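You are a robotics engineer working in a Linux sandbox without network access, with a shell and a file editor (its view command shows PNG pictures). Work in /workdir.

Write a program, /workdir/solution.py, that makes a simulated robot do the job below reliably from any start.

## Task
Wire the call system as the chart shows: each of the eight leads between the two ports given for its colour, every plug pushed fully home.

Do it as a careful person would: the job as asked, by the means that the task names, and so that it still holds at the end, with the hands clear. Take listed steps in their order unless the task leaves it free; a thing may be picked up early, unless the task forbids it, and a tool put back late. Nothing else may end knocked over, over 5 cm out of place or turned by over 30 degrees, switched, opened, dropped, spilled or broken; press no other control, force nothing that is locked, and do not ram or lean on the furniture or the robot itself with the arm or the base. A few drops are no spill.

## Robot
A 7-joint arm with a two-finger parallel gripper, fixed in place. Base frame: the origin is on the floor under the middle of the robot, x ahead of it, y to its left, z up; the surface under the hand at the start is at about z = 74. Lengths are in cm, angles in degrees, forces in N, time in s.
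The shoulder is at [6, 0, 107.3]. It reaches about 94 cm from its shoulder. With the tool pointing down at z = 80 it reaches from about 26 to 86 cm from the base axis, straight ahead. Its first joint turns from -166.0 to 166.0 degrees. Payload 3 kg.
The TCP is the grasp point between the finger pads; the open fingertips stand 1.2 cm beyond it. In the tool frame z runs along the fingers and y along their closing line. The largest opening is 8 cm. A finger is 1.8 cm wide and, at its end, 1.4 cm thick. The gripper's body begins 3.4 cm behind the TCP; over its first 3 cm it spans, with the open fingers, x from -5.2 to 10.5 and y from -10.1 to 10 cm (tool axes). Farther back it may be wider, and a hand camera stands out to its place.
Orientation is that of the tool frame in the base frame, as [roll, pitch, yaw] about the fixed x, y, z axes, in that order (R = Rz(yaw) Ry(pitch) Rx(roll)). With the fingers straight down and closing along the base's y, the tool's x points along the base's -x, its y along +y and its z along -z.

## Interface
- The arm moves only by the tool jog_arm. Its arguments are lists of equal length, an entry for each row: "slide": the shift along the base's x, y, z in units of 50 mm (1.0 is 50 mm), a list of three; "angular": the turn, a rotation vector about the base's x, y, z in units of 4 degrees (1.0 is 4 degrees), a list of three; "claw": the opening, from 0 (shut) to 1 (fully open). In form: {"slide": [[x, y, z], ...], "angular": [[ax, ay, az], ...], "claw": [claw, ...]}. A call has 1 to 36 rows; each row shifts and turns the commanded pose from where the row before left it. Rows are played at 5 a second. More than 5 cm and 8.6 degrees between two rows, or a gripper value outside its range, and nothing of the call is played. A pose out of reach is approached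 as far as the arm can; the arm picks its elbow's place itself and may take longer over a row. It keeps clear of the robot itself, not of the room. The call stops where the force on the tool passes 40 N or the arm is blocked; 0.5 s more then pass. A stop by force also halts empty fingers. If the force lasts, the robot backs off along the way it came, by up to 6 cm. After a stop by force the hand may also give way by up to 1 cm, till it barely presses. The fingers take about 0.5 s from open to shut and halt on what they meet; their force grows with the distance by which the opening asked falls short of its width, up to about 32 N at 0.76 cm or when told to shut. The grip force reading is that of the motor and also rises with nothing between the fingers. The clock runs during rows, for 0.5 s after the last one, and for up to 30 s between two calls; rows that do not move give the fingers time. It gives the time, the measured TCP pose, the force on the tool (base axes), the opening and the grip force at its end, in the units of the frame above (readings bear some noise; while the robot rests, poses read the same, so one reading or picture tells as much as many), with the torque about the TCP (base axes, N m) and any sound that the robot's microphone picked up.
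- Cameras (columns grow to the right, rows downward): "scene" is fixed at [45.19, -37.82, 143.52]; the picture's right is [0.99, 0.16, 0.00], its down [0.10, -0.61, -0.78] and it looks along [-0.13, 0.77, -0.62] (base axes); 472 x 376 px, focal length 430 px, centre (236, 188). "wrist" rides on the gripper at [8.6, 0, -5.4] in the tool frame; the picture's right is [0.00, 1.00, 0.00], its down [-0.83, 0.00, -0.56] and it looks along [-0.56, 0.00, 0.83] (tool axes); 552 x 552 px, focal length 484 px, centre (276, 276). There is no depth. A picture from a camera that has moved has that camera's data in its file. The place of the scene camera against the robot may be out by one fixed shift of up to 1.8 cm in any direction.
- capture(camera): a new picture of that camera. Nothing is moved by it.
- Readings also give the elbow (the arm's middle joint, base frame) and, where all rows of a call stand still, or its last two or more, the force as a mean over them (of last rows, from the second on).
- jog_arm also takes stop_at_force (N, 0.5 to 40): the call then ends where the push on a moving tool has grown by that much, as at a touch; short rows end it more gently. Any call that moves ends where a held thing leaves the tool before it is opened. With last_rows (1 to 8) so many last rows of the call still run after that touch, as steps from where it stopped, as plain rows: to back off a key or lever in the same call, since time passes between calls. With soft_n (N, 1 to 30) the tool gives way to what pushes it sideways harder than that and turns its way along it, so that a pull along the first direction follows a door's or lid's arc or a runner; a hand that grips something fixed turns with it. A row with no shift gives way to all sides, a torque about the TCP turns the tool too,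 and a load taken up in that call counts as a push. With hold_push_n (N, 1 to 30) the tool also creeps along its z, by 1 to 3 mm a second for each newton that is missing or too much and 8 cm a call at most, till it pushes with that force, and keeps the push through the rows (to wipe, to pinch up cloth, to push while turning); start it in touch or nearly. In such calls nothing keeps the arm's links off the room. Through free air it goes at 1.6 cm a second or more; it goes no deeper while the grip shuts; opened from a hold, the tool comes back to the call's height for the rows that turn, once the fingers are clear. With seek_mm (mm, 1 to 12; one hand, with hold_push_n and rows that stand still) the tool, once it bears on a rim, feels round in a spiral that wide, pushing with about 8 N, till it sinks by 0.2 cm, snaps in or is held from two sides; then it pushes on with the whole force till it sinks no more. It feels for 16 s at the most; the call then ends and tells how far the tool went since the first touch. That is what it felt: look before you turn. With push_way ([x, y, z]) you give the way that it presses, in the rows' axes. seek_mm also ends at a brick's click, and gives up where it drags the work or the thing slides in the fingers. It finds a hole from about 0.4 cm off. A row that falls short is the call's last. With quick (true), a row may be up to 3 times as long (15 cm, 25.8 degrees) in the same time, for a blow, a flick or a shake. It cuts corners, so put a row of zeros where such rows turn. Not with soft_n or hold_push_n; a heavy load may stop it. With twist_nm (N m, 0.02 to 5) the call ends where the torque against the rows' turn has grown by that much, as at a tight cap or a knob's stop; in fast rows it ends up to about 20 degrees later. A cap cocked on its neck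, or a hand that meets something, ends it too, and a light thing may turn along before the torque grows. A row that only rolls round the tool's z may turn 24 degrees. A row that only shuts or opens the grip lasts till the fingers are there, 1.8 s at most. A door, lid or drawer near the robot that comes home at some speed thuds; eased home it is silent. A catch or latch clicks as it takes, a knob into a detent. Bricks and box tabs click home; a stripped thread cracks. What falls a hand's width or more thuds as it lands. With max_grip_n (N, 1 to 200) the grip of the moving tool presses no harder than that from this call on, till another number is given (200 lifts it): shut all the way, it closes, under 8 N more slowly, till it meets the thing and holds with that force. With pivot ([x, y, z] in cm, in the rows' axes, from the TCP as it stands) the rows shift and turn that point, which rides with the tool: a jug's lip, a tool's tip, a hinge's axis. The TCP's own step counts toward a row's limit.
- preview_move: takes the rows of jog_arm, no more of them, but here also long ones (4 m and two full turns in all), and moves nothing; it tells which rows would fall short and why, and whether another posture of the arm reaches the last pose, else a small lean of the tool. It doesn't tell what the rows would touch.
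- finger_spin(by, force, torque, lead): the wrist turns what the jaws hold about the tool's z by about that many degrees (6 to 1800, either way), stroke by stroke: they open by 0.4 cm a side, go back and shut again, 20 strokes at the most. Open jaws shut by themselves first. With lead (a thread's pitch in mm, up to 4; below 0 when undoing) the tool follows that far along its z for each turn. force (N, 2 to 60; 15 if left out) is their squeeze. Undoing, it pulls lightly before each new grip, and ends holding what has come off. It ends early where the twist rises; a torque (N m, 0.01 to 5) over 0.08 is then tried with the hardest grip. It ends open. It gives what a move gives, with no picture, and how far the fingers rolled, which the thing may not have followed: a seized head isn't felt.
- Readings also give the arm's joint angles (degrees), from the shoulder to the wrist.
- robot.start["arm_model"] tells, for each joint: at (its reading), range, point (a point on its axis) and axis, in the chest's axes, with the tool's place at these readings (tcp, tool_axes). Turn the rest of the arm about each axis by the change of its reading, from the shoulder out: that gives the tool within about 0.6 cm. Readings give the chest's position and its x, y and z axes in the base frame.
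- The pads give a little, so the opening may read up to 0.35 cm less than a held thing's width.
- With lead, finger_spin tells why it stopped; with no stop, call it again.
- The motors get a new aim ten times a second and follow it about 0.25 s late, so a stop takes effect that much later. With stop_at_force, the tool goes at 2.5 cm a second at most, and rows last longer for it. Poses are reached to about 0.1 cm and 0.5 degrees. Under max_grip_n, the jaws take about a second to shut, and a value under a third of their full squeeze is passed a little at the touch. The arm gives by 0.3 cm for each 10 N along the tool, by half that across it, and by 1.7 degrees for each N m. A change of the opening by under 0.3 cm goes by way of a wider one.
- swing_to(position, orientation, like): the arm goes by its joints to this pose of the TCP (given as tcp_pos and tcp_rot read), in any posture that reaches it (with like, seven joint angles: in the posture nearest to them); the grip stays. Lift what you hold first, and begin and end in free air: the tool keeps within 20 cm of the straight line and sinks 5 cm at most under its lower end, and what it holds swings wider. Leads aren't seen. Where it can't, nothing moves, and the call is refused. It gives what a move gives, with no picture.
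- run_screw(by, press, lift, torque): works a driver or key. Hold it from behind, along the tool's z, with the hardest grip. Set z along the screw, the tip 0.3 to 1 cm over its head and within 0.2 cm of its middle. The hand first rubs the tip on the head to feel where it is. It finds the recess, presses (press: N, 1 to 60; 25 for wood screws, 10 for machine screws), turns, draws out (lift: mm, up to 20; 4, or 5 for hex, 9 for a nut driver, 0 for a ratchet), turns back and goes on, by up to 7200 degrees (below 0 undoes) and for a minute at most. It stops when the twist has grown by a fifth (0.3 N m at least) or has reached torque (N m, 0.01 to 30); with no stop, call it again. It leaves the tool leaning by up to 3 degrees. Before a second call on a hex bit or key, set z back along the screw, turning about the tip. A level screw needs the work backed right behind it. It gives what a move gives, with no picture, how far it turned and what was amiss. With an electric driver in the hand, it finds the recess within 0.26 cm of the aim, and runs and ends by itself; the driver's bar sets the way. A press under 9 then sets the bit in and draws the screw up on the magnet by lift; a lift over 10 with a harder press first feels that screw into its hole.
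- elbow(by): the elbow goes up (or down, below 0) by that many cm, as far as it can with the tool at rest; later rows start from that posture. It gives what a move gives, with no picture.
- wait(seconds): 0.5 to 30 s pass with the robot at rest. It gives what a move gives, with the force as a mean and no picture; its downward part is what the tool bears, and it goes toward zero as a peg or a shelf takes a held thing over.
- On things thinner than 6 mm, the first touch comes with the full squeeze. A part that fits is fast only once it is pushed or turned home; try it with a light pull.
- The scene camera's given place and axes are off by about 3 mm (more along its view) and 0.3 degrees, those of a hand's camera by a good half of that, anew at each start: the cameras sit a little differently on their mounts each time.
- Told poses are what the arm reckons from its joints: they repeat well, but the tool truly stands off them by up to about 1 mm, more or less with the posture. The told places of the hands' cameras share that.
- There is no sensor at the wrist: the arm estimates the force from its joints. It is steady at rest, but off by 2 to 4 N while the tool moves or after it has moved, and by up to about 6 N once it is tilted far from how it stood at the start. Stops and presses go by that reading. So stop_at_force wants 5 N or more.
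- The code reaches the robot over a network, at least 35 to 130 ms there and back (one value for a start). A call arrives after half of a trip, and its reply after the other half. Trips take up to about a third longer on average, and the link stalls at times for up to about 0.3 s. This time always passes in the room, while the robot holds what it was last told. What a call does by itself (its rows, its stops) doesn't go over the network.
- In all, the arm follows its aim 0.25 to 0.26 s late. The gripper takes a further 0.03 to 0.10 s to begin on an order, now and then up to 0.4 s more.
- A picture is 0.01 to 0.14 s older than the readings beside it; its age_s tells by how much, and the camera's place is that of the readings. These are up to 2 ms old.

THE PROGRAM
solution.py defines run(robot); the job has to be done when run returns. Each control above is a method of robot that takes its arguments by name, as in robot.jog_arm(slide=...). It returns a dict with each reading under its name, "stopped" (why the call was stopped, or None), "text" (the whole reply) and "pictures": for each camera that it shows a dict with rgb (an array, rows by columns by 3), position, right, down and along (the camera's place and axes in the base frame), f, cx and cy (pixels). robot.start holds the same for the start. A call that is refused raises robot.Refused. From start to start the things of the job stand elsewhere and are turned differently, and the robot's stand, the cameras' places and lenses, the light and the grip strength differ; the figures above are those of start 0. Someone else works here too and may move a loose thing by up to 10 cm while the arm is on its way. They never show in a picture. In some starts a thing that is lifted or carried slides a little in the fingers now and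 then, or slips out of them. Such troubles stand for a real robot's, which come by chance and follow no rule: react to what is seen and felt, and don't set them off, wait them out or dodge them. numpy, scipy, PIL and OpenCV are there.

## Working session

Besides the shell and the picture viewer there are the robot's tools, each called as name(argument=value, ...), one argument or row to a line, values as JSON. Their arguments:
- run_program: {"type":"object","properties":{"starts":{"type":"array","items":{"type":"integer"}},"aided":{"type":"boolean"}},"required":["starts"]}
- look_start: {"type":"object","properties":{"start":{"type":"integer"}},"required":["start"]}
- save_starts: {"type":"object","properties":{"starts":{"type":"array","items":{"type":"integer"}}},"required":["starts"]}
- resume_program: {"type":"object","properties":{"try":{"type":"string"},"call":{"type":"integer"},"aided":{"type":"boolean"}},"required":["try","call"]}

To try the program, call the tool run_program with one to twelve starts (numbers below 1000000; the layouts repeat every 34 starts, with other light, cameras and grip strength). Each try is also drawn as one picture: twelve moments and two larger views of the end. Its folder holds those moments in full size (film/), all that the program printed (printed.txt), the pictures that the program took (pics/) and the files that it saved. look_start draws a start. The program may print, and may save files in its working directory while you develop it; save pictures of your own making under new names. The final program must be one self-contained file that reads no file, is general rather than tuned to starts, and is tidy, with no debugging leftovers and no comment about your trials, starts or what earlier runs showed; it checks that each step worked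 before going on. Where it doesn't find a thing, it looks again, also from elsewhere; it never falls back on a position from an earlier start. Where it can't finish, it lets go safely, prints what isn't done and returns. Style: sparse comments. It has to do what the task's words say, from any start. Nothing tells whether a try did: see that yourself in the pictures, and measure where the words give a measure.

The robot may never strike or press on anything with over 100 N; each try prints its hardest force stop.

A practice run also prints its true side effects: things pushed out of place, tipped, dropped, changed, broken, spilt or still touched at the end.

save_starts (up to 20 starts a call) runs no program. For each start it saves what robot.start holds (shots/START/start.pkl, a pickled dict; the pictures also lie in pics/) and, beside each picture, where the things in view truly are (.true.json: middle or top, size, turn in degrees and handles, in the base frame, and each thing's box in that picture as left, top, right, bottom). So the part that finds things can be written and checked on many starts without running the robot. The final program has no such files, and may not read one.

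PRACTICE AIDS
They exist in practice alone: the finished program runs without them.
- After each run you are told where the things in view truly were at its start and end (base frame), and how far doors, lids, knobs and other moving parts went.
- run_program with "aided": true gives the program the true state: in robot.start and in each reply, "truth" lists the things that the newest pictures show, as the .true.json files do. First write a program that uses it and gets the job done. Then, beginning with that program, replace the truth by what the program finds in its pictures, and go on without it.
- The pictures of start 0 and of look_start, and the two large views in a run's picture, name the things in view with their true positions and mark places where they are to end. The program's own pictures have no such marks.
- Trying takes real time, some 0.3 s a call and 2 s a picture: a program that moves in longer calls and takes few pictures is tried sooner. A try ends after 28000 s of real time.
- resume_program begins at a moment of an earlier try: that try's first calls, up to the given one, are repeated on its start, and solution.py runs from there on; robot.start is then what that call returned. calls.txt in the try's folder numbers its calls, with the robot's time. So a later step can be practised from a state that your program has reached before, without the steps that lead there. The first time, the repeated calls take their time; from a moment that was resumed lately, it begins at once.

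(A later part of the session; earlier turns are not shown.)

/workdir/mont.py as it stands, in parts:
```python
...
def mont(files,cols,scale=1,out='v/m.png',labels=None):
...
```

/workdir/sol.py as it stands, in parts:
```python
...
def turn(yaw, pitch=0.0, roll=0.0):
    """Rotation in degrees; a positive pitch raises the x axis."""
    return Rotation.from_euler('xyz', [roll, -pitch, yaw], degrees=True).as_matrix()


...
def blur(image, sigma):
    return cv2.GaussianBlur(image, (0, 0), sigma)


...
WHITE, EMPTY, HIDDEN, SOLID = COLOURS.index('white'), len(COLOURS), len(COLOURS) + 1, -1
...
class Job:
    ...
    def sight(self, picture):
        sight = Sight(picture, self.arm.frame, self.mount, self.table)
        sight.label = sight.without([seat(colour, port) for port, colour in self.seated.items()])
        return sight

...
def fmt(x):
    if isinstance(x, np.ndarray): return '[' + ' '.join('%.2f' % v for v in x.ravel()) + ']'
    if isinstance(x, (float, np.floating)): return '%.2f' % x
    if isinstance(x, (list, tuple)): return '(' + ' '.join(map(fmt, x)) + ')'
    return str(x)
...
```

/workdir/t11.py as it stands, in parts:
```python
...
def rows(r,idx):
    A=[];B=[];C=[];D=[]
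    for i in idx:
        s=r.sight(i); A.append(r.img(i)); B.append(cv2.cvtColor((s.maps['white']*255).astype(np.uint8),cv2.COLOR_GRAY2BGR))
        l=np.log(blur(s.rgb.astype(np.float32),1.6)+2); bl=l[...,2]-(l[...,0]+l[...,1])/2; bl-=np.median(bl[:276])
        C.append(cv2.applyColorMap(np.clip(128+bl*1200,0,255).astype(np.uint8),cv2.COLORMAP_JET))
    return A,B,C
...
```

View /workdir/v/a.png

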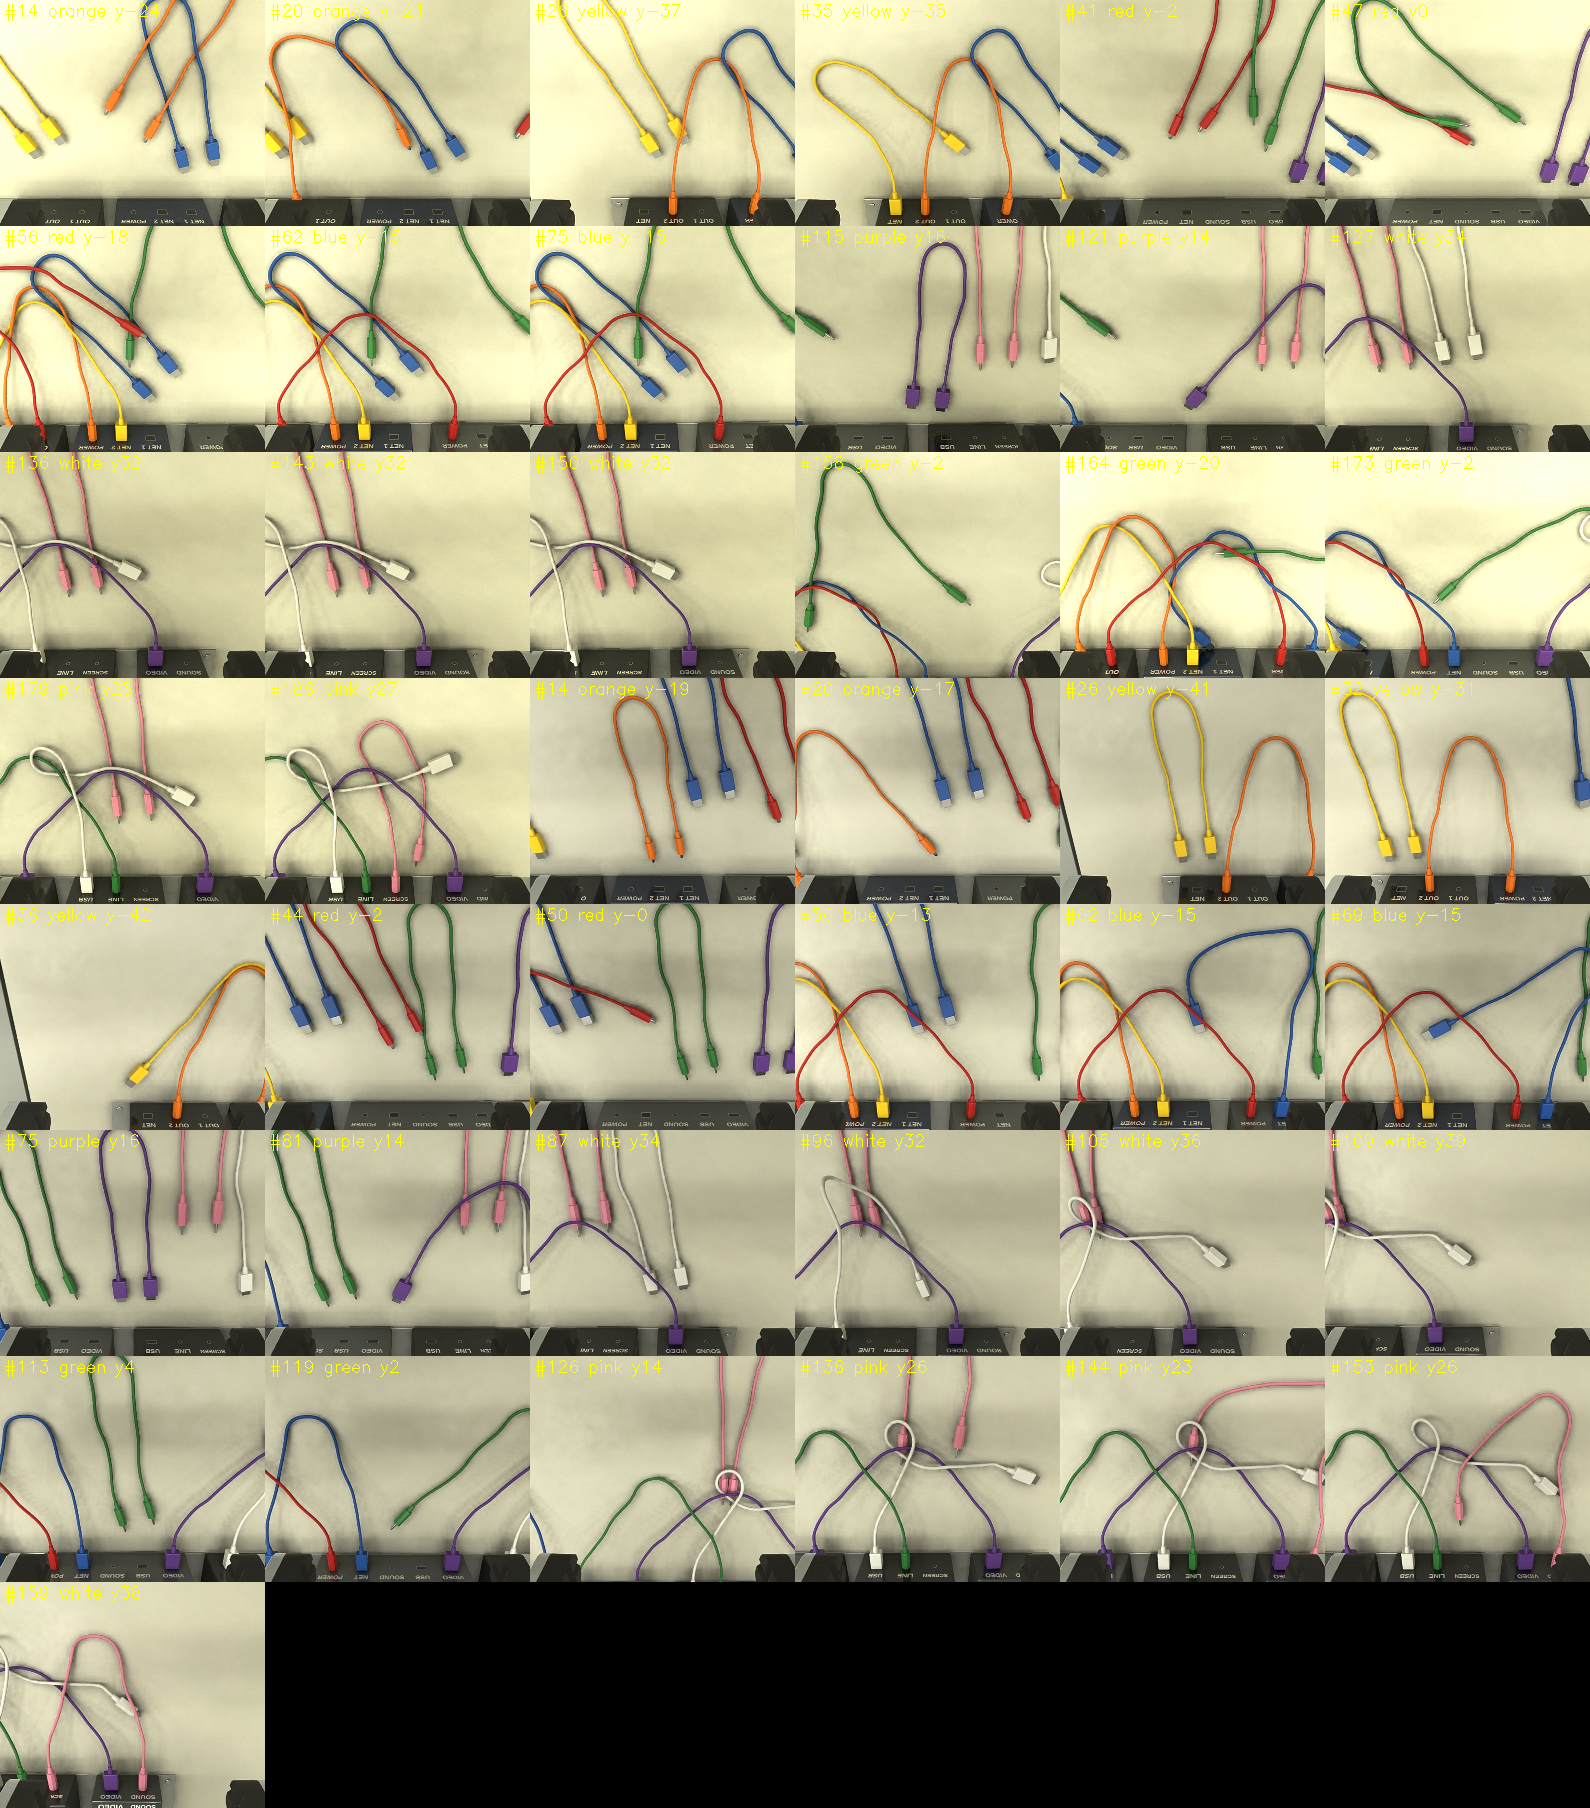

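```bash
cd /workdir && cat > t15.py <<'EOF'
import sys; from sol import *; from lr import *
for d in sorted(glob.glob('runs/'+sys.argv[1]+'_*')):
    r=Run(d); rows=[]
    for n,i,a in r.ev:
        if n=='held' and a[4]:
            colour,hp,pos,axes,t=a; tr=(t[1][0]-pos)@axes-hp[:3]-{'green':0.25,'pink':0.25,'red':0.1}.get(colour,0)*turn(0,hp[4])[:,0]
            rows.append((i,colour,tr,t[1][2]-90))
    E=np.array([x[2] for x in rows]); print(d,len(rows),'median',fmt(np.median(E,0)),[ '#%d %s %s %d'%(i,c,fmt(e),t) for i,c,e,t in rows if abs(e[2])>0.17 or abs(t)>4 or abs(e[0])>0.6])
r=Run('014_start8'); ims=[]
for i in (37,38,40,41):
    s=r.sight(i); tb=[e for e in r.ev if e[0]=='rig'][-1][2][3]
    R,G,B=np.moveaxis(blur((s.rgb/tb).astype(np.float32),0.9)+6,-1,0); L=(R+G+B)/3; hue=np.degrees(np.arctan2(0.866*(G-B),R-(G+B)/2)); sat=np.hypot(0.866*(G-B),R-(G+B)/2)/3/L
    h=cv2.applyColorMap(np.clip((hue-10)*5,0,255).astype(np.uint8),cv2.COLORMAP_JET); h[sat<0.15]=0; ims+=[r.img(i),h]
    print(np.histogram(hue[(sat>0.2)&(s.label!=HIDDEN)],np.arange(0,64,3))[0])
mont(ims,4,0.6,'v/a.png')
EOF
python3 t15.py 014; grep -h -B5 lost runs/014_start11/log.txt runs/014_start21/log.txt | cut -c1-150
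```

```text
runs/014_start1 25 median [-0.02 -0.09 0.06] ['#60 red [-0.16 -0.05 0.21] -2', '#196 purple [-0.02 -0.08 0.19] 2']
runs/014_start11 20 median [0.02 0.14 0.16] ['#54 red [-0.10 0.13 0.17] 1', '#55 red [-0.07 0.17 0.21] 0', '#117 green [0.06 0.10 0.18] 0', '#118 green [0.06 0.17 0.18] 0', '#124 green [-0.01 0.12 0.22] -1', '#143 pink [0.05 0.09 0.17] 0', '#157 pink [-0.01 0.16 0.27] -4', '#158 pink [0.02 0.16 0.26] -4', '#172 white [-0.08 0.15 0.16] 10', '#173 white [-0.04 0.11 0.18] 13']
runs/014_start21 20 median [-0.07 -0.05 0.10] ['#64 red [-0.20 -0.06 0.18] 1']
runs/014_start29 33 median [-0.16 0.20 0.03] ['#116 purple [-0.16 0.15 -0.01] 5', '#117 purple [-0.10 0.20 -0.07] 5', '#118 purple [-0.16 0.16 -0.03] 5']
runs/014_start3 20 median [-0.04 -0.05 0.06] ['#219 white [0.01 -0.01 0.18] -5', '#220 white [-0.03 -0.07 0.14] -5']
runs/014_start8 20 median [0.05 -0.09 0.02] []
[   0    0    0    0    0    0  220 5365 5172   43   21   26   19   25
   39 2184 5054    0    0    0    0]
[   0    0    0    0    0    1  173 3141 1113   83   61   43   52   43
   91 2325 8189    0    0    0    0]
[   0    0    0    0    0    0  293 7870 4416   44   31   25   25   29
   54 2192 4181    0    0    0    0]
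[   0    0    0    0    0    0  109 3175 1810  133   99   71   76   78
  112 2161 8008    0    0    0    0]
128 #29 grip 0.69 rel [-1.23 -0.15 1.35] skew 12.00 gap 2.56 lean 20
138 #29 take 1.48 [-0.04 0.05 0.10] (-0.90 0.80 1.30)
140 #29   !move [-8.72 -35.19 12.24] None (2.10 0.80 0.20) stopped in row 9: the held thing left the tool; the commanded pose is now the measured one
140 #30 held [0.68 0.00 -1.77 0.00 -20.00 0.00] 0.00
143 #31 held [0.68 0.00 -1.77 0.00 -20.00 0.00] 0.00
143 #31 lost
--
816 #205 grip 1.02 rel [-0.76 0.03 1.12] skew 0.00 gap 2.58 lean 20
825 #205 take 1.52 [0.04 0.06 0.19] (-0.80 1.20 2.80)
827 #205   !move [-7.59 -6.99 9.19] None (-1.10 2.60 -0.70) stopped in row 7: the held thing left the tool; the commanded pose is now the measured one
827 #206 held [0.17 0.00 -1.45 0.00 -20.00 0.00] 0.00
829 #207 held [0.17 0.00 -1.45 0.00 -20.00 0.00] 0.00
829 #207 lost
```

View /workdir/v/a.png

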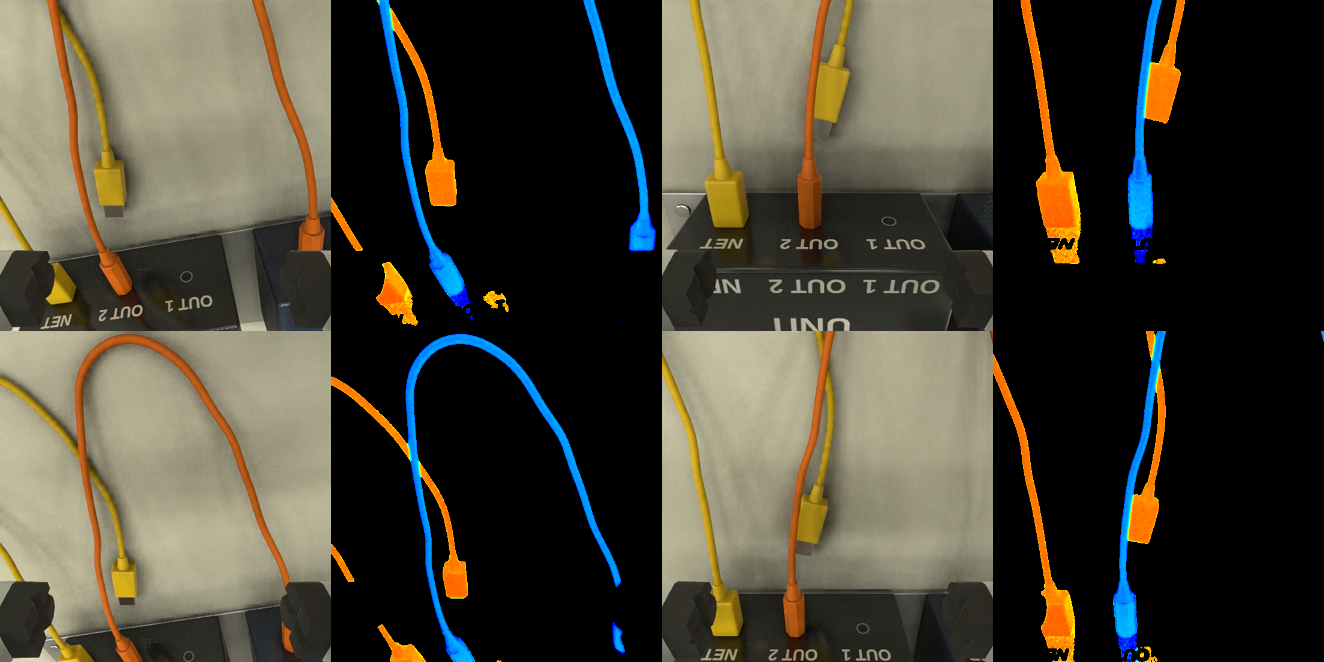

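```bash
cd /workdir && wc -l src/*.py && cat src/p0_base.py src/p1_rack.py
```

```text
   42 src/dev.py
  108 src/p0_base.py
  126 src/p1_rack.py
  277 src/p2_see.py
  191 src/p3_arm.py
  329 src/p4_job.py
 1073 total
"""Wires the call system: finds the rack, then picks up each plug and pushes it into its port.

Rack frame (cm): origin on the table under the middle of the port face, x into the rack, y to the left, z up.
"""
from collections import namedtuple
from itertools import product

import cv2
import numpy as np
from scipy.ndimage import median_filter
from scipy.optimize import least_squares
from scipy.spatial.transform import Rotation

TABLE = 74.0
# y from, y to, depth, height
UNITS = [(33.0, 42.5, 8, 6.2), (15.9, 29.6, 10, 7.0), (-9.8, 12.7, 11, 7.4), (-26.6, -13.0, 9, 6.0),
         (-42.5, -28.9, 10, 7.0)]
PORT_Z = 3.47
PORTS = {
    'sender SOUND': ('jack', 40.0), 'sender VIDEO': ('hdmi', 35.5),
    'sound SCREEN': ('jack', 27.0), 'sound LINE': ('jack', 22.8), 'sound USB': ('usb', 18.6),
    'computer VIDEO': ('hdmi', 10.1), 'computer USB': ('usb', 5.8), 'computer SOUND': ('jack', 1.5),
    'computer NET': ('net', -2.8), 'computer POWER': ('dc', -7.1),
    'hub NET 1': ('net', -15.6), 'hub NET 2': ('net', -19.8), 'hub POWER': ('dc', -24.0),
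    'power OUT 1': ('dc', -31.5), 'power OUT 2': ('dc', -35.7), 'power NET': ('net', -39.9),
}
CHART = {
    'white': ('sound USB', 'computer USB'), 'pink': ('sender SOUND', 'sound SCREEN'),
    'purple': ('sender VIDEO', 'computer VIDEO'), 'green': ('sound LINE', 'computer SOUND'),
    'red': ('computer POWER', 'power OUT 1'), 'blue': ('computer NET', 'hub NET 1'),
    'orange': ('hub POWER', 'power OUT 2'), 'yellow': ('hub NET 2', 'power NET'),
}
# Size of the plug's body, length of its metal tip, and the outline of the port (height 0: round).
Kind = namedtuple('Kind', 'length width height tip outline')
KINDS = {
    'jack': Kind(2.8, 1.11, 1.11, 1.4, (0.58, 0)), 'dc': Kind(2.8, 1.11, 1.11, 1.0, (0.76, 0)),
    'usb': Kind(2.8, 1.6, 1.2, 0.9, (1.42, 0.68)), 'hdmi': Kind(2.8, 1.96, 1.2, 0.9, (1.62, 0.66)),
    'net': Kind(2.8, 1.58, 1.2, 1.3, (1.4, 1.0)),
}
BOOT, CABLE = 1.2, 38.0
# Hue and saturation, with the table taken as grey.
HUES = {'pink': (-24, 0.14), 'purple': (265, 0.22), 'green': (122, 0.24), 'red': (2, 0.48),
        'blue': (222, 0.35), 'orange': (25, 0.40), 'yellow': (50, 0.35)}
COLOURS = list(CHART)
CAMERA_AT, CAMERA_ALONG = (8.6, 0, -5.4), (-0.5621, 0, 0.8271)
UP = np.array([0.0, 0.0, 1.0])


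def turn(yaw, pitch=0.0, roll=0.0):
    """Rotation in degrees; a positive pitch raises the x axis."""
    return Rotation.from_euler('xyz', [roll, -pitch, yaw], degrees=True).as_matrix()


def wrap(angle):
    return (angle + 180) % 360 - 180


def blur(image, sigma):
    return cv2.GaussianBlur(image, (0, 0), sigma)


def ramp(value, low, high):
    return np.clip((value - low) / (high - low), 0, 1)


def kind_of(colour):
    return KINDS[PORTS[CHART[colour][0]][0]]


class Frame:
    """The rack frame within the base frame."""

    def __init__(self, x, y, yaw, z=TABLE):
        self.origin, self.yaw, self.axes = np.array([x, y, z], float), yaw, turn(yaw)

    def to_base(self, point):
        return self.origin + self.axes @ point

    def from_base(self, point):
        return (np.asarray(point, float) - self.origin) @ self.axes


BASE = Frame(0, 0, 0, 0)


class View:
    """A picture with its camera placed in a frame; mount is the camera's error (shift, turn)."""

    def __init__(self, picture, frame=BASE, mount=np.zeros(6)):
        axes = np.array([picture['right'], picture['down'], picture['along']], float).T
        self.pos = frame.from_base(np.array(picture['position']) + axes @ mount[:3])
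        self.axes = frame.axes.T @ axes @ Rotation.from_rotvec(mount[3:], degrees=True).as_matrix()
        self.f, self.centre = picture['f'], np.array([picture['cx'], picture['cy']]) - 0.5
        self.rgb = picture['rgb']

    def depth(self, points):
        return (points - self.pos) @ self.axes[:, 2]

    def project(self, points):
        local = (points - self.pos) @ self.axes
        return self.centre + self.f * local[..., :2] / np.maximum(local[..., 2:], 0.05)

    def sample(self, image, points, outside=0.0, how=cv2.INTER_LINEAR):
        """The image's values at a 2-D array of points."""
        pixels = self.project(points).astype(np.float32)
        return cv2.remap(image, pixels[..., 0], pixels[..., 1], how, borderValue=(outside,) * 4)


# ---------------------------------------------------------------- finding the rack

def find_rack(pictures):
    """Matches the row of dark units, with the leads before it, to a top view. Gives (score, frame)."""
    x, y = np.meshgrid(*[np.arange(-110.0, 111)] * 2, indexing='ij')
    near = (np.hypot(x, y) > 30) & (np.hypot(x, y) < 75)
    layers = []
    for view in map(View, pictures):
        image = np.log(blur(view.rgb.astype(np.float32), 1.0) + 4)
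        low, top = (view.sample(image, np.stack([x, y, 0 * x + TABLE + h], -1), np.nan) for h in (0, 6.5))
        seen = low[near & np.isfinite(low[..., 0])]
        if len(seen) < 50:
            continue
        table = np.median(seen[seen.mean(1) >= np.percentile(seen.mean(1), 70)], 0)
        low, top = low - table, top - table
        layers.append([2 * ramp(-top.mean(-1), 0.35, 0.75) - 1, ramp(top[..., 2] - top[..., 0], 0.2, 0.5),
                       2 * ramp(-low.mean(-1), 0.35, 0.75) - 1,
                       ramp(np.ptp(low, axis=-1), 0.25, 0.5) * (low.max(-1) > -0.9)])
    if not layers:
        return -9, None
    maps = (np.nansum(layers, 0) / np.maximum(np.isfinite(layers).sum(0), 1)).astype(np.float32)
    grid = np.stack(np.meshgrid(*[np.arange(-52.0, 53)] * 2, indexing='ij'), -1)
    best = (-9, None)
    for yaw in np.arange(-180, 180, 1.5):
        axes = turn(yaw)[:2, :2]
        a, u = np.moveaxis(grid @ axes, -1, 0)

        def box(a0, a1, u0, u1):
            return ramp(np.minimum(a - a0, a1 - a), -0.5, 0.5) * ramp(np.minimum(u - u0, u1 - u), -0.5, 0.5)

        def mean(mask):
            return (mask / mask.sum()).astype(np.float32)

        tops = [box(0, depth, u0, u1) for u0, u1, depth, _ in UNITS]
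        fronts = sum(box(0, 3, u0, u1) for u0, u1, _, _ in UNITS)
        kernels = [mean(sum(tops)), mean(tops[3]) - mean(box(0, 10, -45, 45) - tops[3]),
                   mean(fronts) - mean(box(-3, 0, -43, 43)) - 0.5 * mean(box(-22, -3, -43, 43)),
                   3 * mean(box(-20, -5, -42, 32))]
        score = sum(cv2.filter2D(m, -1, k, borderType=cv2.BORDER_CONSTANT) for m, k in zip(maps, kernels))
        score[(x * axes[0, 0] + y * axes[1, 0] < 30) | (np.hypot(x, y) > 90)] = -9
        at = np.unravel_index(score.argmax(), score.shape)
        if score[at] > best[0]:
            best = (score[at], Frame(x[at], y[at], yaw))
    return best


def find_ports(view, reach):
    """Pixels of the ports' outlines, sought within reach of where the view's frame puts them."""
    grey = np.log(view.rgb.astype(np.float32).mean(2) + 8)
    ridges = np.clip(blur(grey, 0.7) - blur(grey, 2.2), -0.15, 0.15)
    step, half = 0.025, 44
    span = round(reach / step)
    u, z = np.meshgrid(*[np.arange(-half - span, half + span + 1) * step] * 2)
    tu, tz = u[span:-span, span:-span], z[span:-span, span:-span]
    scores = {}
    for name, (kind, y) in PORTS.items():
        col, row = view.project(np.array([0, y, PORT_Z])) / view.rgb.shape[0]
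        if not (0.05 < col < 0.95 and 0.05 < row < 0.95) or (row > 0.7 and abs(col - 0.5) > 0.27):
            continue
        w, h = KINDS[kind].outline
        off = np.maximum(abs(tu) - w / 2, abs(tz) - h / 2) if h else np.hypot(tu, tz) - w / 2
        template = np.exp(-0.5 * (off / 0.045) ** 2) - 0.45 * np.exp(-0.5 * (off / 0.1) ** 2)
        patch = view.sample(ridges, np.stack([0 * u, y + u, PORT_Z + z], -1), how=cv2.INTER_CUBIC)
        scores[name] = cv2.matchTemplate(patch, template.astype(np.float32), cv2.TM_CCOEFF_NORMED)
    if len(scores) < 2:
        return {}
    joint = blur(sum(cv2.dilate(s, np.ones((9, 9))) for s in scores.values()), 2)
    window = np.zeros_like(joint)
    window[np.unravel_index(joint.argmax(), joint.shape)] = 1
    window = np.pad(cv2.dilate(window, np.ones((25, 25)))[1:-1, 1:-1], 1)
    found = {}
    for name, s in scores.items():
        r, c = np.unravel_index((s * window).argmax(), s.shape)
        if s[r, c] * window[r, c] > 0.4:
            dz, du = (i - span + 0.5 * (p - q) / min(p - 2 * m + q, -1e-6)
                      for i, (p, m, q) in ((r, s[r - 1:r + 2, c]), (c, s[r, c - 1:c + 2])))
            found[name] = view.project(np.array([0, PORTS[name][1] + du * step, PORT_Z + dz * step]))
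    return found


def find_pads(pictures):
    """Middle column and top row of the two dark finger pads, from pictures with changing background."""
    grey = blur(np.max([p['rgb'].astype(np.float32).mean(2) for p in pictures], 0), 1.0)
    first = int(0.68 * len(grey))
    grey = grey[first:]
    dark = np.percentile(grey, 8)
    count, parts, stats, _ = cv2.connectedComponentsWithStats(
        cv2.morphologyEx((grey < 1.7 * dark).astype(np.uint8), cv2.MORPH_OPEN, np.ones((7, 7))))
    pads = []
    for i in range(1, count):
        _, top, width, height, area = stats[i]
        if top > 8 and 55 < width < 110 and 95 < height < 150 and area > 5000:
            edge = np.flatnonzero(parts[top + 6] == i)[8:-8]
            profile = np.median(grey[top - 7:top + 8, edge], 1)
            row = top - 7.5 + ramp(profile, profile[-1], profile[0]).sum()
            pads.append((np.nonzero(parts[top + 10:top + 95] == i)[1].mean(), first + row))
    return np.array(sorted(pads)) if len(pads) == 2 else None


def calibrate(frame, sightings, pads, gap):
    """Fits the rack's frame and the hand camera's mounting error to ports and pads. Gives the misfit too."""
    along = np.array(CAMERA_ALONG)
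    on_hand = dict(sightings[0][0], position=CAMERA_AT, right=[0, 1, 0], down=np.cross(along, [0, 1, 0]), along=along)
    middles = np.array([[0.5, side * (gap / 2 + 0.45), 0.3] for side in (-1, 1)])
    edges = np.array([[0.77, side * (gap / 2 + 0.6), 1.2] for side in (-1, 1)])

    def unpack(p):
        return Frame(*(frame.origin[:2] + p[:2]), frame.yaw + p[2], TABLE + p[3]), p[4:]

    def port_errors(p):
        return np.concatenate([
            View(picture, *unpack(p)).project(np.array([[0, PORTS[name][1], PORT_Z] for name in found]))
            - list(found.values()) for picture, found in sightings])

    def errors(p):
        parts = [port_errors(p).ravel() / 0.4, p[3:] / [0.06, 0.17, 0.17, 0.25, 0.2, 0.2, 0.2]]
        if pads is not None:
            view = View(on_hand, BASE, p[4:])
            parts += [(view.project(middles)[:, 0] - pads[:, 0]) / 0.6, (view.project(edges)[:, 1] - pads[:, 1]) / 0.6]
        return np.concatenate(parts)

    p = least_squares(errors, np.zeros(10)).x
    p = least_squares(errors, p, loss='soft_l1').x
    return *unpack(p), np.percentile(np.linalg.norm(port_errors(p), axis=1), 75)
```

```bash
cd /workdir && cat src/p2_see.py
```

```text
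# ---------------------------------------------------------------- seeing the leads

WHITE, EMPTY, HIDDEN, SOLID = COLOURS.index('white'), len(COLOURS), len(COLOURS) + 1, -1


def table_colour(pictures):
    pixels = np.concatenate([p['rgb'][:len(p['rgb']) // 2:4, ::4].reshape(-1, 3) for p in pictures]) + 2.0
    pixels = pixels[pixels.sum(1) > np.median(pixels.sum(1))]
    return np.median(pixels / pixels.mean(1, keepdims=True), 0)


def box_corners(*spans):
    return np.array(list(product(*spans)), float)


class Sight(View):
    """A view with, for each pixel, its lead (label) and how surely it shows each colour (maps)."""

    def __init__(self, picture, frame, mount, table):
        super().__init__(picture, frame, mount)
        balanced = (self.rgb / table).astype(np.float32)
        r, g, b = np.moveaxis(blur(balanced, 0.9) + 6, -1, 0)
        light = (r + g + b) / 3
        across, along = (r - (g + b) / 2) / (3 * light), 0.866 * (g - b) / (3 * light)
        hue, saturation = np.degrees(np.arctan2(along, across)), np.hypot(across, along)
        nearest = np.argmin([abs(wrap(hue - h)) for h, _ in HUES.values()], 0)
        self.maps = {colour: ramp(saturation / full, 0.22, 0.55) * (nearest == i) * ramp(-abs(wrap(hue - h)), -26, -16)
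                     for i, (colour, (h, full)) in enumerate(HUES.items())}
        hidden = self.cover([box_corners((-0.15 if height > 1 else -0.8, depth), (u0 - 0.2, u1 + 0.2), (0, height))
                             for u0, u1, depth, height in UNITS + [(-45.5, 45.5, 12, 0.3)]])
        size = len(light)
        hidden[int(0.71 * size):, :int(0.24 * size)] = hidden[int(0.71 * size):, -int(0.24 * size):] = 1
        vivid = cv2.dilate((np.maximum(sum(self.maps.values()), saturation > 0.07) > 0.15).astype(np.uint8), np.ones((5, 5)))

        # White differs from the table mainly by being a little bluer.
        def background(image, fill):
            small = np.where(vivid | hidden, fill, image)[2::6, 2::6]
            return cv2.resize(blur(median_filter(small, 21, mode='nearest'), 3), image.shape[::-1])

        r, g, b = np.moveaxis(np.log(blur(balanced * (1 - vivid[..., None]), 1.6) + 2), -1, 0)
        blueness = b - (r + g) / 2
        self.light = light / background(light, np.median(light[:size // 2]))
        self.maps['white'] = (ramp(blueness - background(blueness, 0), 0.014, 0.038)
                              * ramp(self.light, 0.55, 0.7) * (1 - vivid))
        stack = np.array([self.maps[colour] for colour in COLOURS])
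        self.label = np.where(stack.max(0) > 0.5, stack.argmax(0), EMPTY).astype(np.uint8)
        self.label[hidden > 0] = HIDDEN

    def cover(self, parts, margin=0):
        """The pixels of these convex parts, each given by its corners."""
        mask = np.zeros(self.rgb.shape[:2], np.uint8)
        for corners in parts:
            if self.depth(corners).max() > 1:
                cv2.fillConvexPoly(mask, cv2.convexHull(self.project(corners).clip(-2e4, 2e4).round().astype(np.int32)), 1)
        return cv2.dilate(mask, np.ones((2 * margin + 1,) * 2))

    def without(self, plugs):
        """The labels with these plugs marked as something in the way."""
        label = self.label.copy()
        for plug in plugs:
            body, boot, tip = plug.outlines()
            label[(self.cover([body, boot, tip], 5) > 0) & (label == COLOURS.index(plug.colour))] = HIDDEN
            label[(self.cover([tip], 8) > 0) & (label == WHITE)] = HIDDEN
        return label

    def evidence(self, colour):
        """How surely each pixel shows the colour, and whether it can tell: other things may be in front."""
        other = (self.label != COLOURS.index(colour)) & (self.label != EMPTY)
        return self.maps[colour].astype(np.float32), 1 - cv2.dilate(other.astype(np.float32), np.ones((5, 5)))


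class Plug:
    """A plug's body: its middle, and its turn in degrees with x toward the tip."""

    def __init__(self, colour, pose, quality=0.0):
        self.colour, self.kind, self.pose, self.quality = colour, kind_of(colour), np.array(pose, float), quality
        self.pos, (self.yaw, self.pitch, self.roll) = self.pose[:3], self.pose[3:]
        self.axes = turn(self.yaw, self.pitch, self.roll)

    def at(self, along):
        return self.pos + along * self.axes[:, 0]

    def outlines(self):
        """Corners of the body, of the boot behind it, and of the tip."""
        length, width, height, tip, outline = self.kind
        angles = np.radians(np.arange(22.5, 360, 45))
        ring = np.stack([np.cos(angles), np.sin(angles)], -1) / np.cos(angles[0])
        section, metal = ring * width / 2, ring * (outline[0] - 0.15) / 2
        if outline[1]:
            section = np.sign(ring) * [width / 2, height / 2] - 0.08 * np.sign(ring) * (abs(ring) < 0.9)
            metal = np.sign(ring) * (np.array(outline) - 0.1) / 2
        end = length / 2
        parts = (((-end, section), (end, section)), ((-end - BOOT, 0.25 * ring), (-end, 0.36 * ring)),
                 ((end, metal), (end + tip, metal)))
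        return [self.pos + np.array([(x, *p) for x, cut in part for p in cut]) @ self.axes.T for part in parts]

    def shell(self, boot=1.0):
        """Small solid balls along its edges, like those of clutter; the boot is taken so many times as long."""
        points = np.concatenate([np.linspace(part[8:], part[8:] + stretch * (part[:8] - part[8:]), 10).reshape(-1, 3)
                                 for part, stretch in zip(self.outlines(), (1, boot, 1))])
        return np.c_[points, np.tile([0.05, SOLID], (len(points), 1))]


def silhouette(view, corners, pixels, softness):
    hull = cv2.convexHull(view.project(corners).astype(np.float32))[:, 0].astype(float)
    edges = np.roll(hull, -1, 0) - hull
    normals = edges[:, ::-1] * [1, -1] / (np.linalg.norm(edges, axis=1, keepdims=True) + 1e-9)
    outside = (normals @ pixels.T - (normals * hull).sum(1, keepdims=True)).max(0)
    return 0.5 - 0.5 * np.tanh(outside / softness)


def fit_plug(sights, guess, spread, twin=None):
    """Fits the plug's silhouette to the sights; spread is how far each part of the pose may leave the guess."""
    plug, upper = guess, guess.outlines()[0][:, 2] > guess.pos[2]
    for fuzz in (0.2, 0.07):
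        patches = []
        for sight in sights:
            scale = sight.f / max(sight.depth(plug.pos), 4)
            region = sight.cover([np.concatenate(plug.outlines()[:2])], int(scale * (0.25 + 2 * fuzz)))
            stride = max(1, int(scale * fuzz))
            rows, cols = (i * stride for i in np.nonzero(region[::stride, ::stride]))
            shown, known = sight.evidence(plug.colour)
            pixels, weight = np.stack([cols, rows], -1).astype(float), known[rows, cols]
            shown = blur(shown, 0.7 * scale * fuzz)[rows, cols]
            if twin:
                weight = weight * (1 - sight.cover(twin.outlines()[:2], int(0.12 * scale))[rows, cols] * (shown > 0.3))
            if len(pixels):
                patches.append((sight, pixels, shown, weight, scale * fuzz, stride / scale))
        if not patches:
            return Plug(plug.colour, plug.pose)

        def models(pose):
            body, boot, tip = Plug(plug.colour, pose).outlines()
            for sight, pixels, shown, _, softness, _ in patches:
                whole, rear = (silhouette(sight, part, pixels, softness) for part in (body, boot))
                if plug.colour == 'white':
                    # Its shaded sides take on the table's tint, and its metal tip may pass for white.
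                    top, metal = (silhouette(sight, part, pixels, softness) for part in (body[upper], tip))
                    whole = np.clip(shown, top, np.maximum(whole, metal))
                yield np.maximum(whole, rear)

        def errors(pose):
            return np.concatenate([(model - shown) * weight * size / 0.07
                                   for model, (_, _, shown, weight, _, size) in zip(models(pose), patches)]
                                  + [(pose - guess.pose) / spread])

        steps = np.array([0.01, 0.01, 0.01, 0.5, 0.5, 1.0])

        def slopes(pose):
            return ((np.array([errors(pose + d) for d in np.diag(steps)]) - errors(pose)) / steps[:, None]).T

        plug = Plug(plug.colour, least_squares(errors, plug.pose, slopes, x_scale=steps, max_nfev=15, ftol=1e-3).x)
    hit = miss = 0
    for model, (_, _, shown, weight, _, size) in zip(models(plug.pose), patches):
        hit += np.sum(model * shown * weight) * size ** 2
        miss += np.sum((model - shown) ** 2 * weight) * size ** 2
    return Plug(plug.colour, plug.pose, hit / (hit + 3 * miss + 0.2 * len(patches)))


def spot_plugs(sights, colour, xs, ys, heights):
    """Likely places of plugs of a colour within the spans xs and ys, best first."""
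    step, (length, width) = 0.2, kind_of(colour)[:2]
    x, y = np.meshgrid(np.arange(xs[0] - 3, xs[1] + 3, step), np.arange(ys[0] - 3, ys[1] + 3, step), indexing='ij')
    grid = np.stack(np.meshgrid(*[np.arange(-15, 16) * step] * 2, indexing='ij'), -1)
    images = [np.dstack([(2 * shown - 1) * known, 1.0 * (s.label != HIDDEN)]).astype(np.float32)
              for s in sights for shown, known in [s.evidence(colour)]]
    best, poses = np.full(x.shape, -9.0), np.zeros(x.shape + (2,))
    for z in heights:
        total = sum(s.sample(image, np.stack([x, y, 0 * x + z], -1)) for s, image in zip(sights, images))
        top = total[..., 0] / np.maximum(total[..., 1], 1)
        for yaw in range(-180, 180, 15) if top.max() > 0.5 else ():
            a, u = np.moveaxis(grid @ turn(yaw)[:2, :2], -1, 0)
            beyond, behind = abs(a) - length / 2, a < 0
            shape = ((1.0, (beyond < -0.1) & (abs(u) < width / 2 - 0.1)),
                     (0.35, behind & (beyond > 0.3) & (beyond < 1.5) & (abs(u) < 0.22)),
                     (-0.25, ~behind & (beyond > 1.0) & (beyond < 1.6) & (abs(u) < 0.5)))
            for side in (u, -u):
                zones = shape + ((-0.25, (beyond < 0) & (abs(side - width / 2 - 0.6) < 0.25)),
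                                 (-0.2, behind & (abs(beyond - 1.0) < 0.4) & (abs(abs(u) - 0.9) < 0.2)))
                score = cv2.filter2D(top, -1, sum(w * zone / zone.sum() for w, zone in zones)) - 0.03 * z
                poses[score > best] = z, yaw
                best = np.maximum(best, score)
    best[(x < xs[0]) | (x > xs[1]) | (y < ys[0]) | (y > ys[1])] = -9
    found = []
    while best.max() > 0.9 and len(found) < 4:
        at = np.unravel_index(best.argmax(), best.shape)
        found.append(Plug(colour, [x[at], y[at], *poses[at], 0, 0], best[at]))
        local = (np.stack([x, y, 0 * x + found[-1].pos[2]], -1) - found[-1].pos) @ found[-1].axes
        best[(abs(local[..., 0]) < 2.2) & (abs(local[..., 1]) < width - 0.25)] = -9
    return found


def trace(sights, plug, length):
    """Follows the cable from a plug's boot. Gives points half a cm apart, and how well each is seen (-1 to 1)."""
    images = []
    for sight in sights:
        own = sight.label == COLOURS.index(plug.colour)
        depth, gap = (cv2.distanceTransform(m.astype(np.uint8), cv2.DIST_L2, 5) for m in (own, sight.label == EMPTY))
        images.append(np.dstack([depth + own - gap, sight.label != HIDDEN]).astype(np.float32))
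    bends = np.array(list(product(np.arange(-32, 33, 8), np.arange(-16, 17, 8))), float)
    paths = np.r_[plug.at(-plug.kind.length / 2 - BOOT), 1][None, None]
    headings, scores = np.array([[plug.yaw + 180, -plug.pitch]]), np.zeros(1)
    for _ in range(int(2 * length)):
        headings = headings[:, None] + bends
        yaw, pitch = np.radians(np.moveaxis(headings, -1, 0))
        points = paths[:, -1:, :3] + 0.5 * np.stack([np.cos(yaw) * np.cos(pitch), np.sin(yaw) * np.cos(pitch), np.sin(pitch)], -1)
        headings[points[..., 2] < 0.2, 1] = 0
        points[..., 2] = np.maximum(points[..., 2], 0.2)
        values = [(np.clip(found[..., 0] * s.depth(points) / s.f / 0.2, -1, 1), found[..., 1])
                  for s, image in zip(sights, images) for found in [s.sample(image, points)]]
        total, views = np.sum(values, 0)
        seen = total / np.maximum(views, min(2, len(sights)))
        scores = (scores[:, None] + seen - (bends ** 2).sum(1) / 40 ** 2 - 0.02 * points[..., 2]).ravel()
        order = np.argsort(-scores)[:1500]
        states = np.c_[points.reshape(-1, 3)[order] / 0.12, headings.reshape(-1, 2)[order] / 12].round()
        keep = order[np.sort(np.unique(states, axis=0, return_index=True)[1])[:150]]
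        paths = np.concatenate([paths[keep // len(bends)], np.dstack([points, seen]).reshape(-1, 1, 4)[keep]], 1)
        headings, scores = headings.reshape(-1, 2)[keep], scores[keep]
    return paths[0, :, :3], paths[0, :, 3]


def find_plugs(sights, colour, xs, ys, heights):
    """The plugs of a colour within the spans xs and ys, best first."""
    spread = np.array([1, 1, 0.3, 30, 8, 8] if len(sights) > 1 else [1, 1, 0.1, 30, 3, 5])

    def settle(spot, twin=None):
        best = None
        for yaw, roll in ((0, 0), (180, 0), (0, 90))[:2 + bool(spot.kind.outline[1] and len(sights) > 1)]:
            plug = fit_plug(sights, Plug(colour, spot.pose + [0, 0, 0, yaw, 0, roll]), spread, twin)
            sunk = max(plug.kind.height / 2 - 0.2 - plug.pos[2], 0)
            plug.quality += 0.15 * (trace(sights, plug, 2.5)[1][1:].mean() - 0.8) - roll / 3000 - 0.3 * sunk
            best = plug if best is None or plug.quality > best.quality else best
            if best.quality > 0.74:
                break
        return best

    spots = spot_plugs(sights, colour, xs, ys, heights)
    plugs = []
    for i, spot in enumerate(spots):
        twins = [p for p in plugs + spots[i + 1:2] if np.linalg.norm(p.pos - spot.pos) < spot.kind.width + 2]
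        plug = settle(spot, twins[0] if twins else None)
        if plug.quality > 0.45 and all(np.linalg.norm(plug.pos - p.pos) > 0.8 * plug.kind.height for p in plugs):
            plugs.append(plug)
    return sorted(plugs, key=lambda p: -p.quality)[:2]


def plugs_round(sights, colour, middle, reach):
    x, y, _ = middle
    return find_plugs(sights, colour, (x - reach, min(x + reach, -0.5)), (y - reach, y + reach), [0.6, 1.2, 1.8, 2.5, 3.3])


def clutter(sights, middle, plugs):
    """Balls that fill the leads round a place, these plugs left out: rows of x, y, z, radius and colour."""
    step = 0.125
    flat = np.arange(-6.5, 6.5, step)
    points = np.stack(np.meshgrid(middle[0] + flat, middle[1] + flat, np.arange(0.2, 6, step), indexing='ij'), -1)
    points = points.reshape(-1, 3)
    points = points[points[:, 0] < 0]
    labels, radii = np.zeros((0, len(points)), np.uint8), np.zeros((0, len(points)))
    for sight in sights:
        label = sight.without(plugs)
        label[(cv2.dilate((label == WHITE).astype(np.uint8), np.ones((5, 5))) > 0) & (label == EMPTY)] = WHITE
        label = np.pad(label, 1, constant_values=HIDDEN)
        inside = sum(cv2.distanceTransform((label == i).astype(np.uint8), cv2.DIST_L2, 5) for i in range(EMPTY))
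        cols, rows = (sight.project(points) + 1.5).clip(0, len(label) - 1).astype(int).T
        labels = np.r_[labels, [label[rows, cols]]]
        radii = np.r_[radii, [inside[rows, cols] * sight.depth(points) / sight.f]]
        keep = labels[-1] != EMPTY
        points, labels, radii = points[keep], labels[:, keep], radii[:, keep]
    balls = []
    for i in range(EMPTY):
        radius = np.where(labels == i, radii, 9).min(0)
        keep = ((labels == i).sum(0) >= 2) & (radius > 0.11)
        balls.append(np.c_[points[keep], np.minimum(radius[keep], 0.55), np.full(keep.sum(), i)])
    return np.concatenate(balls)
```

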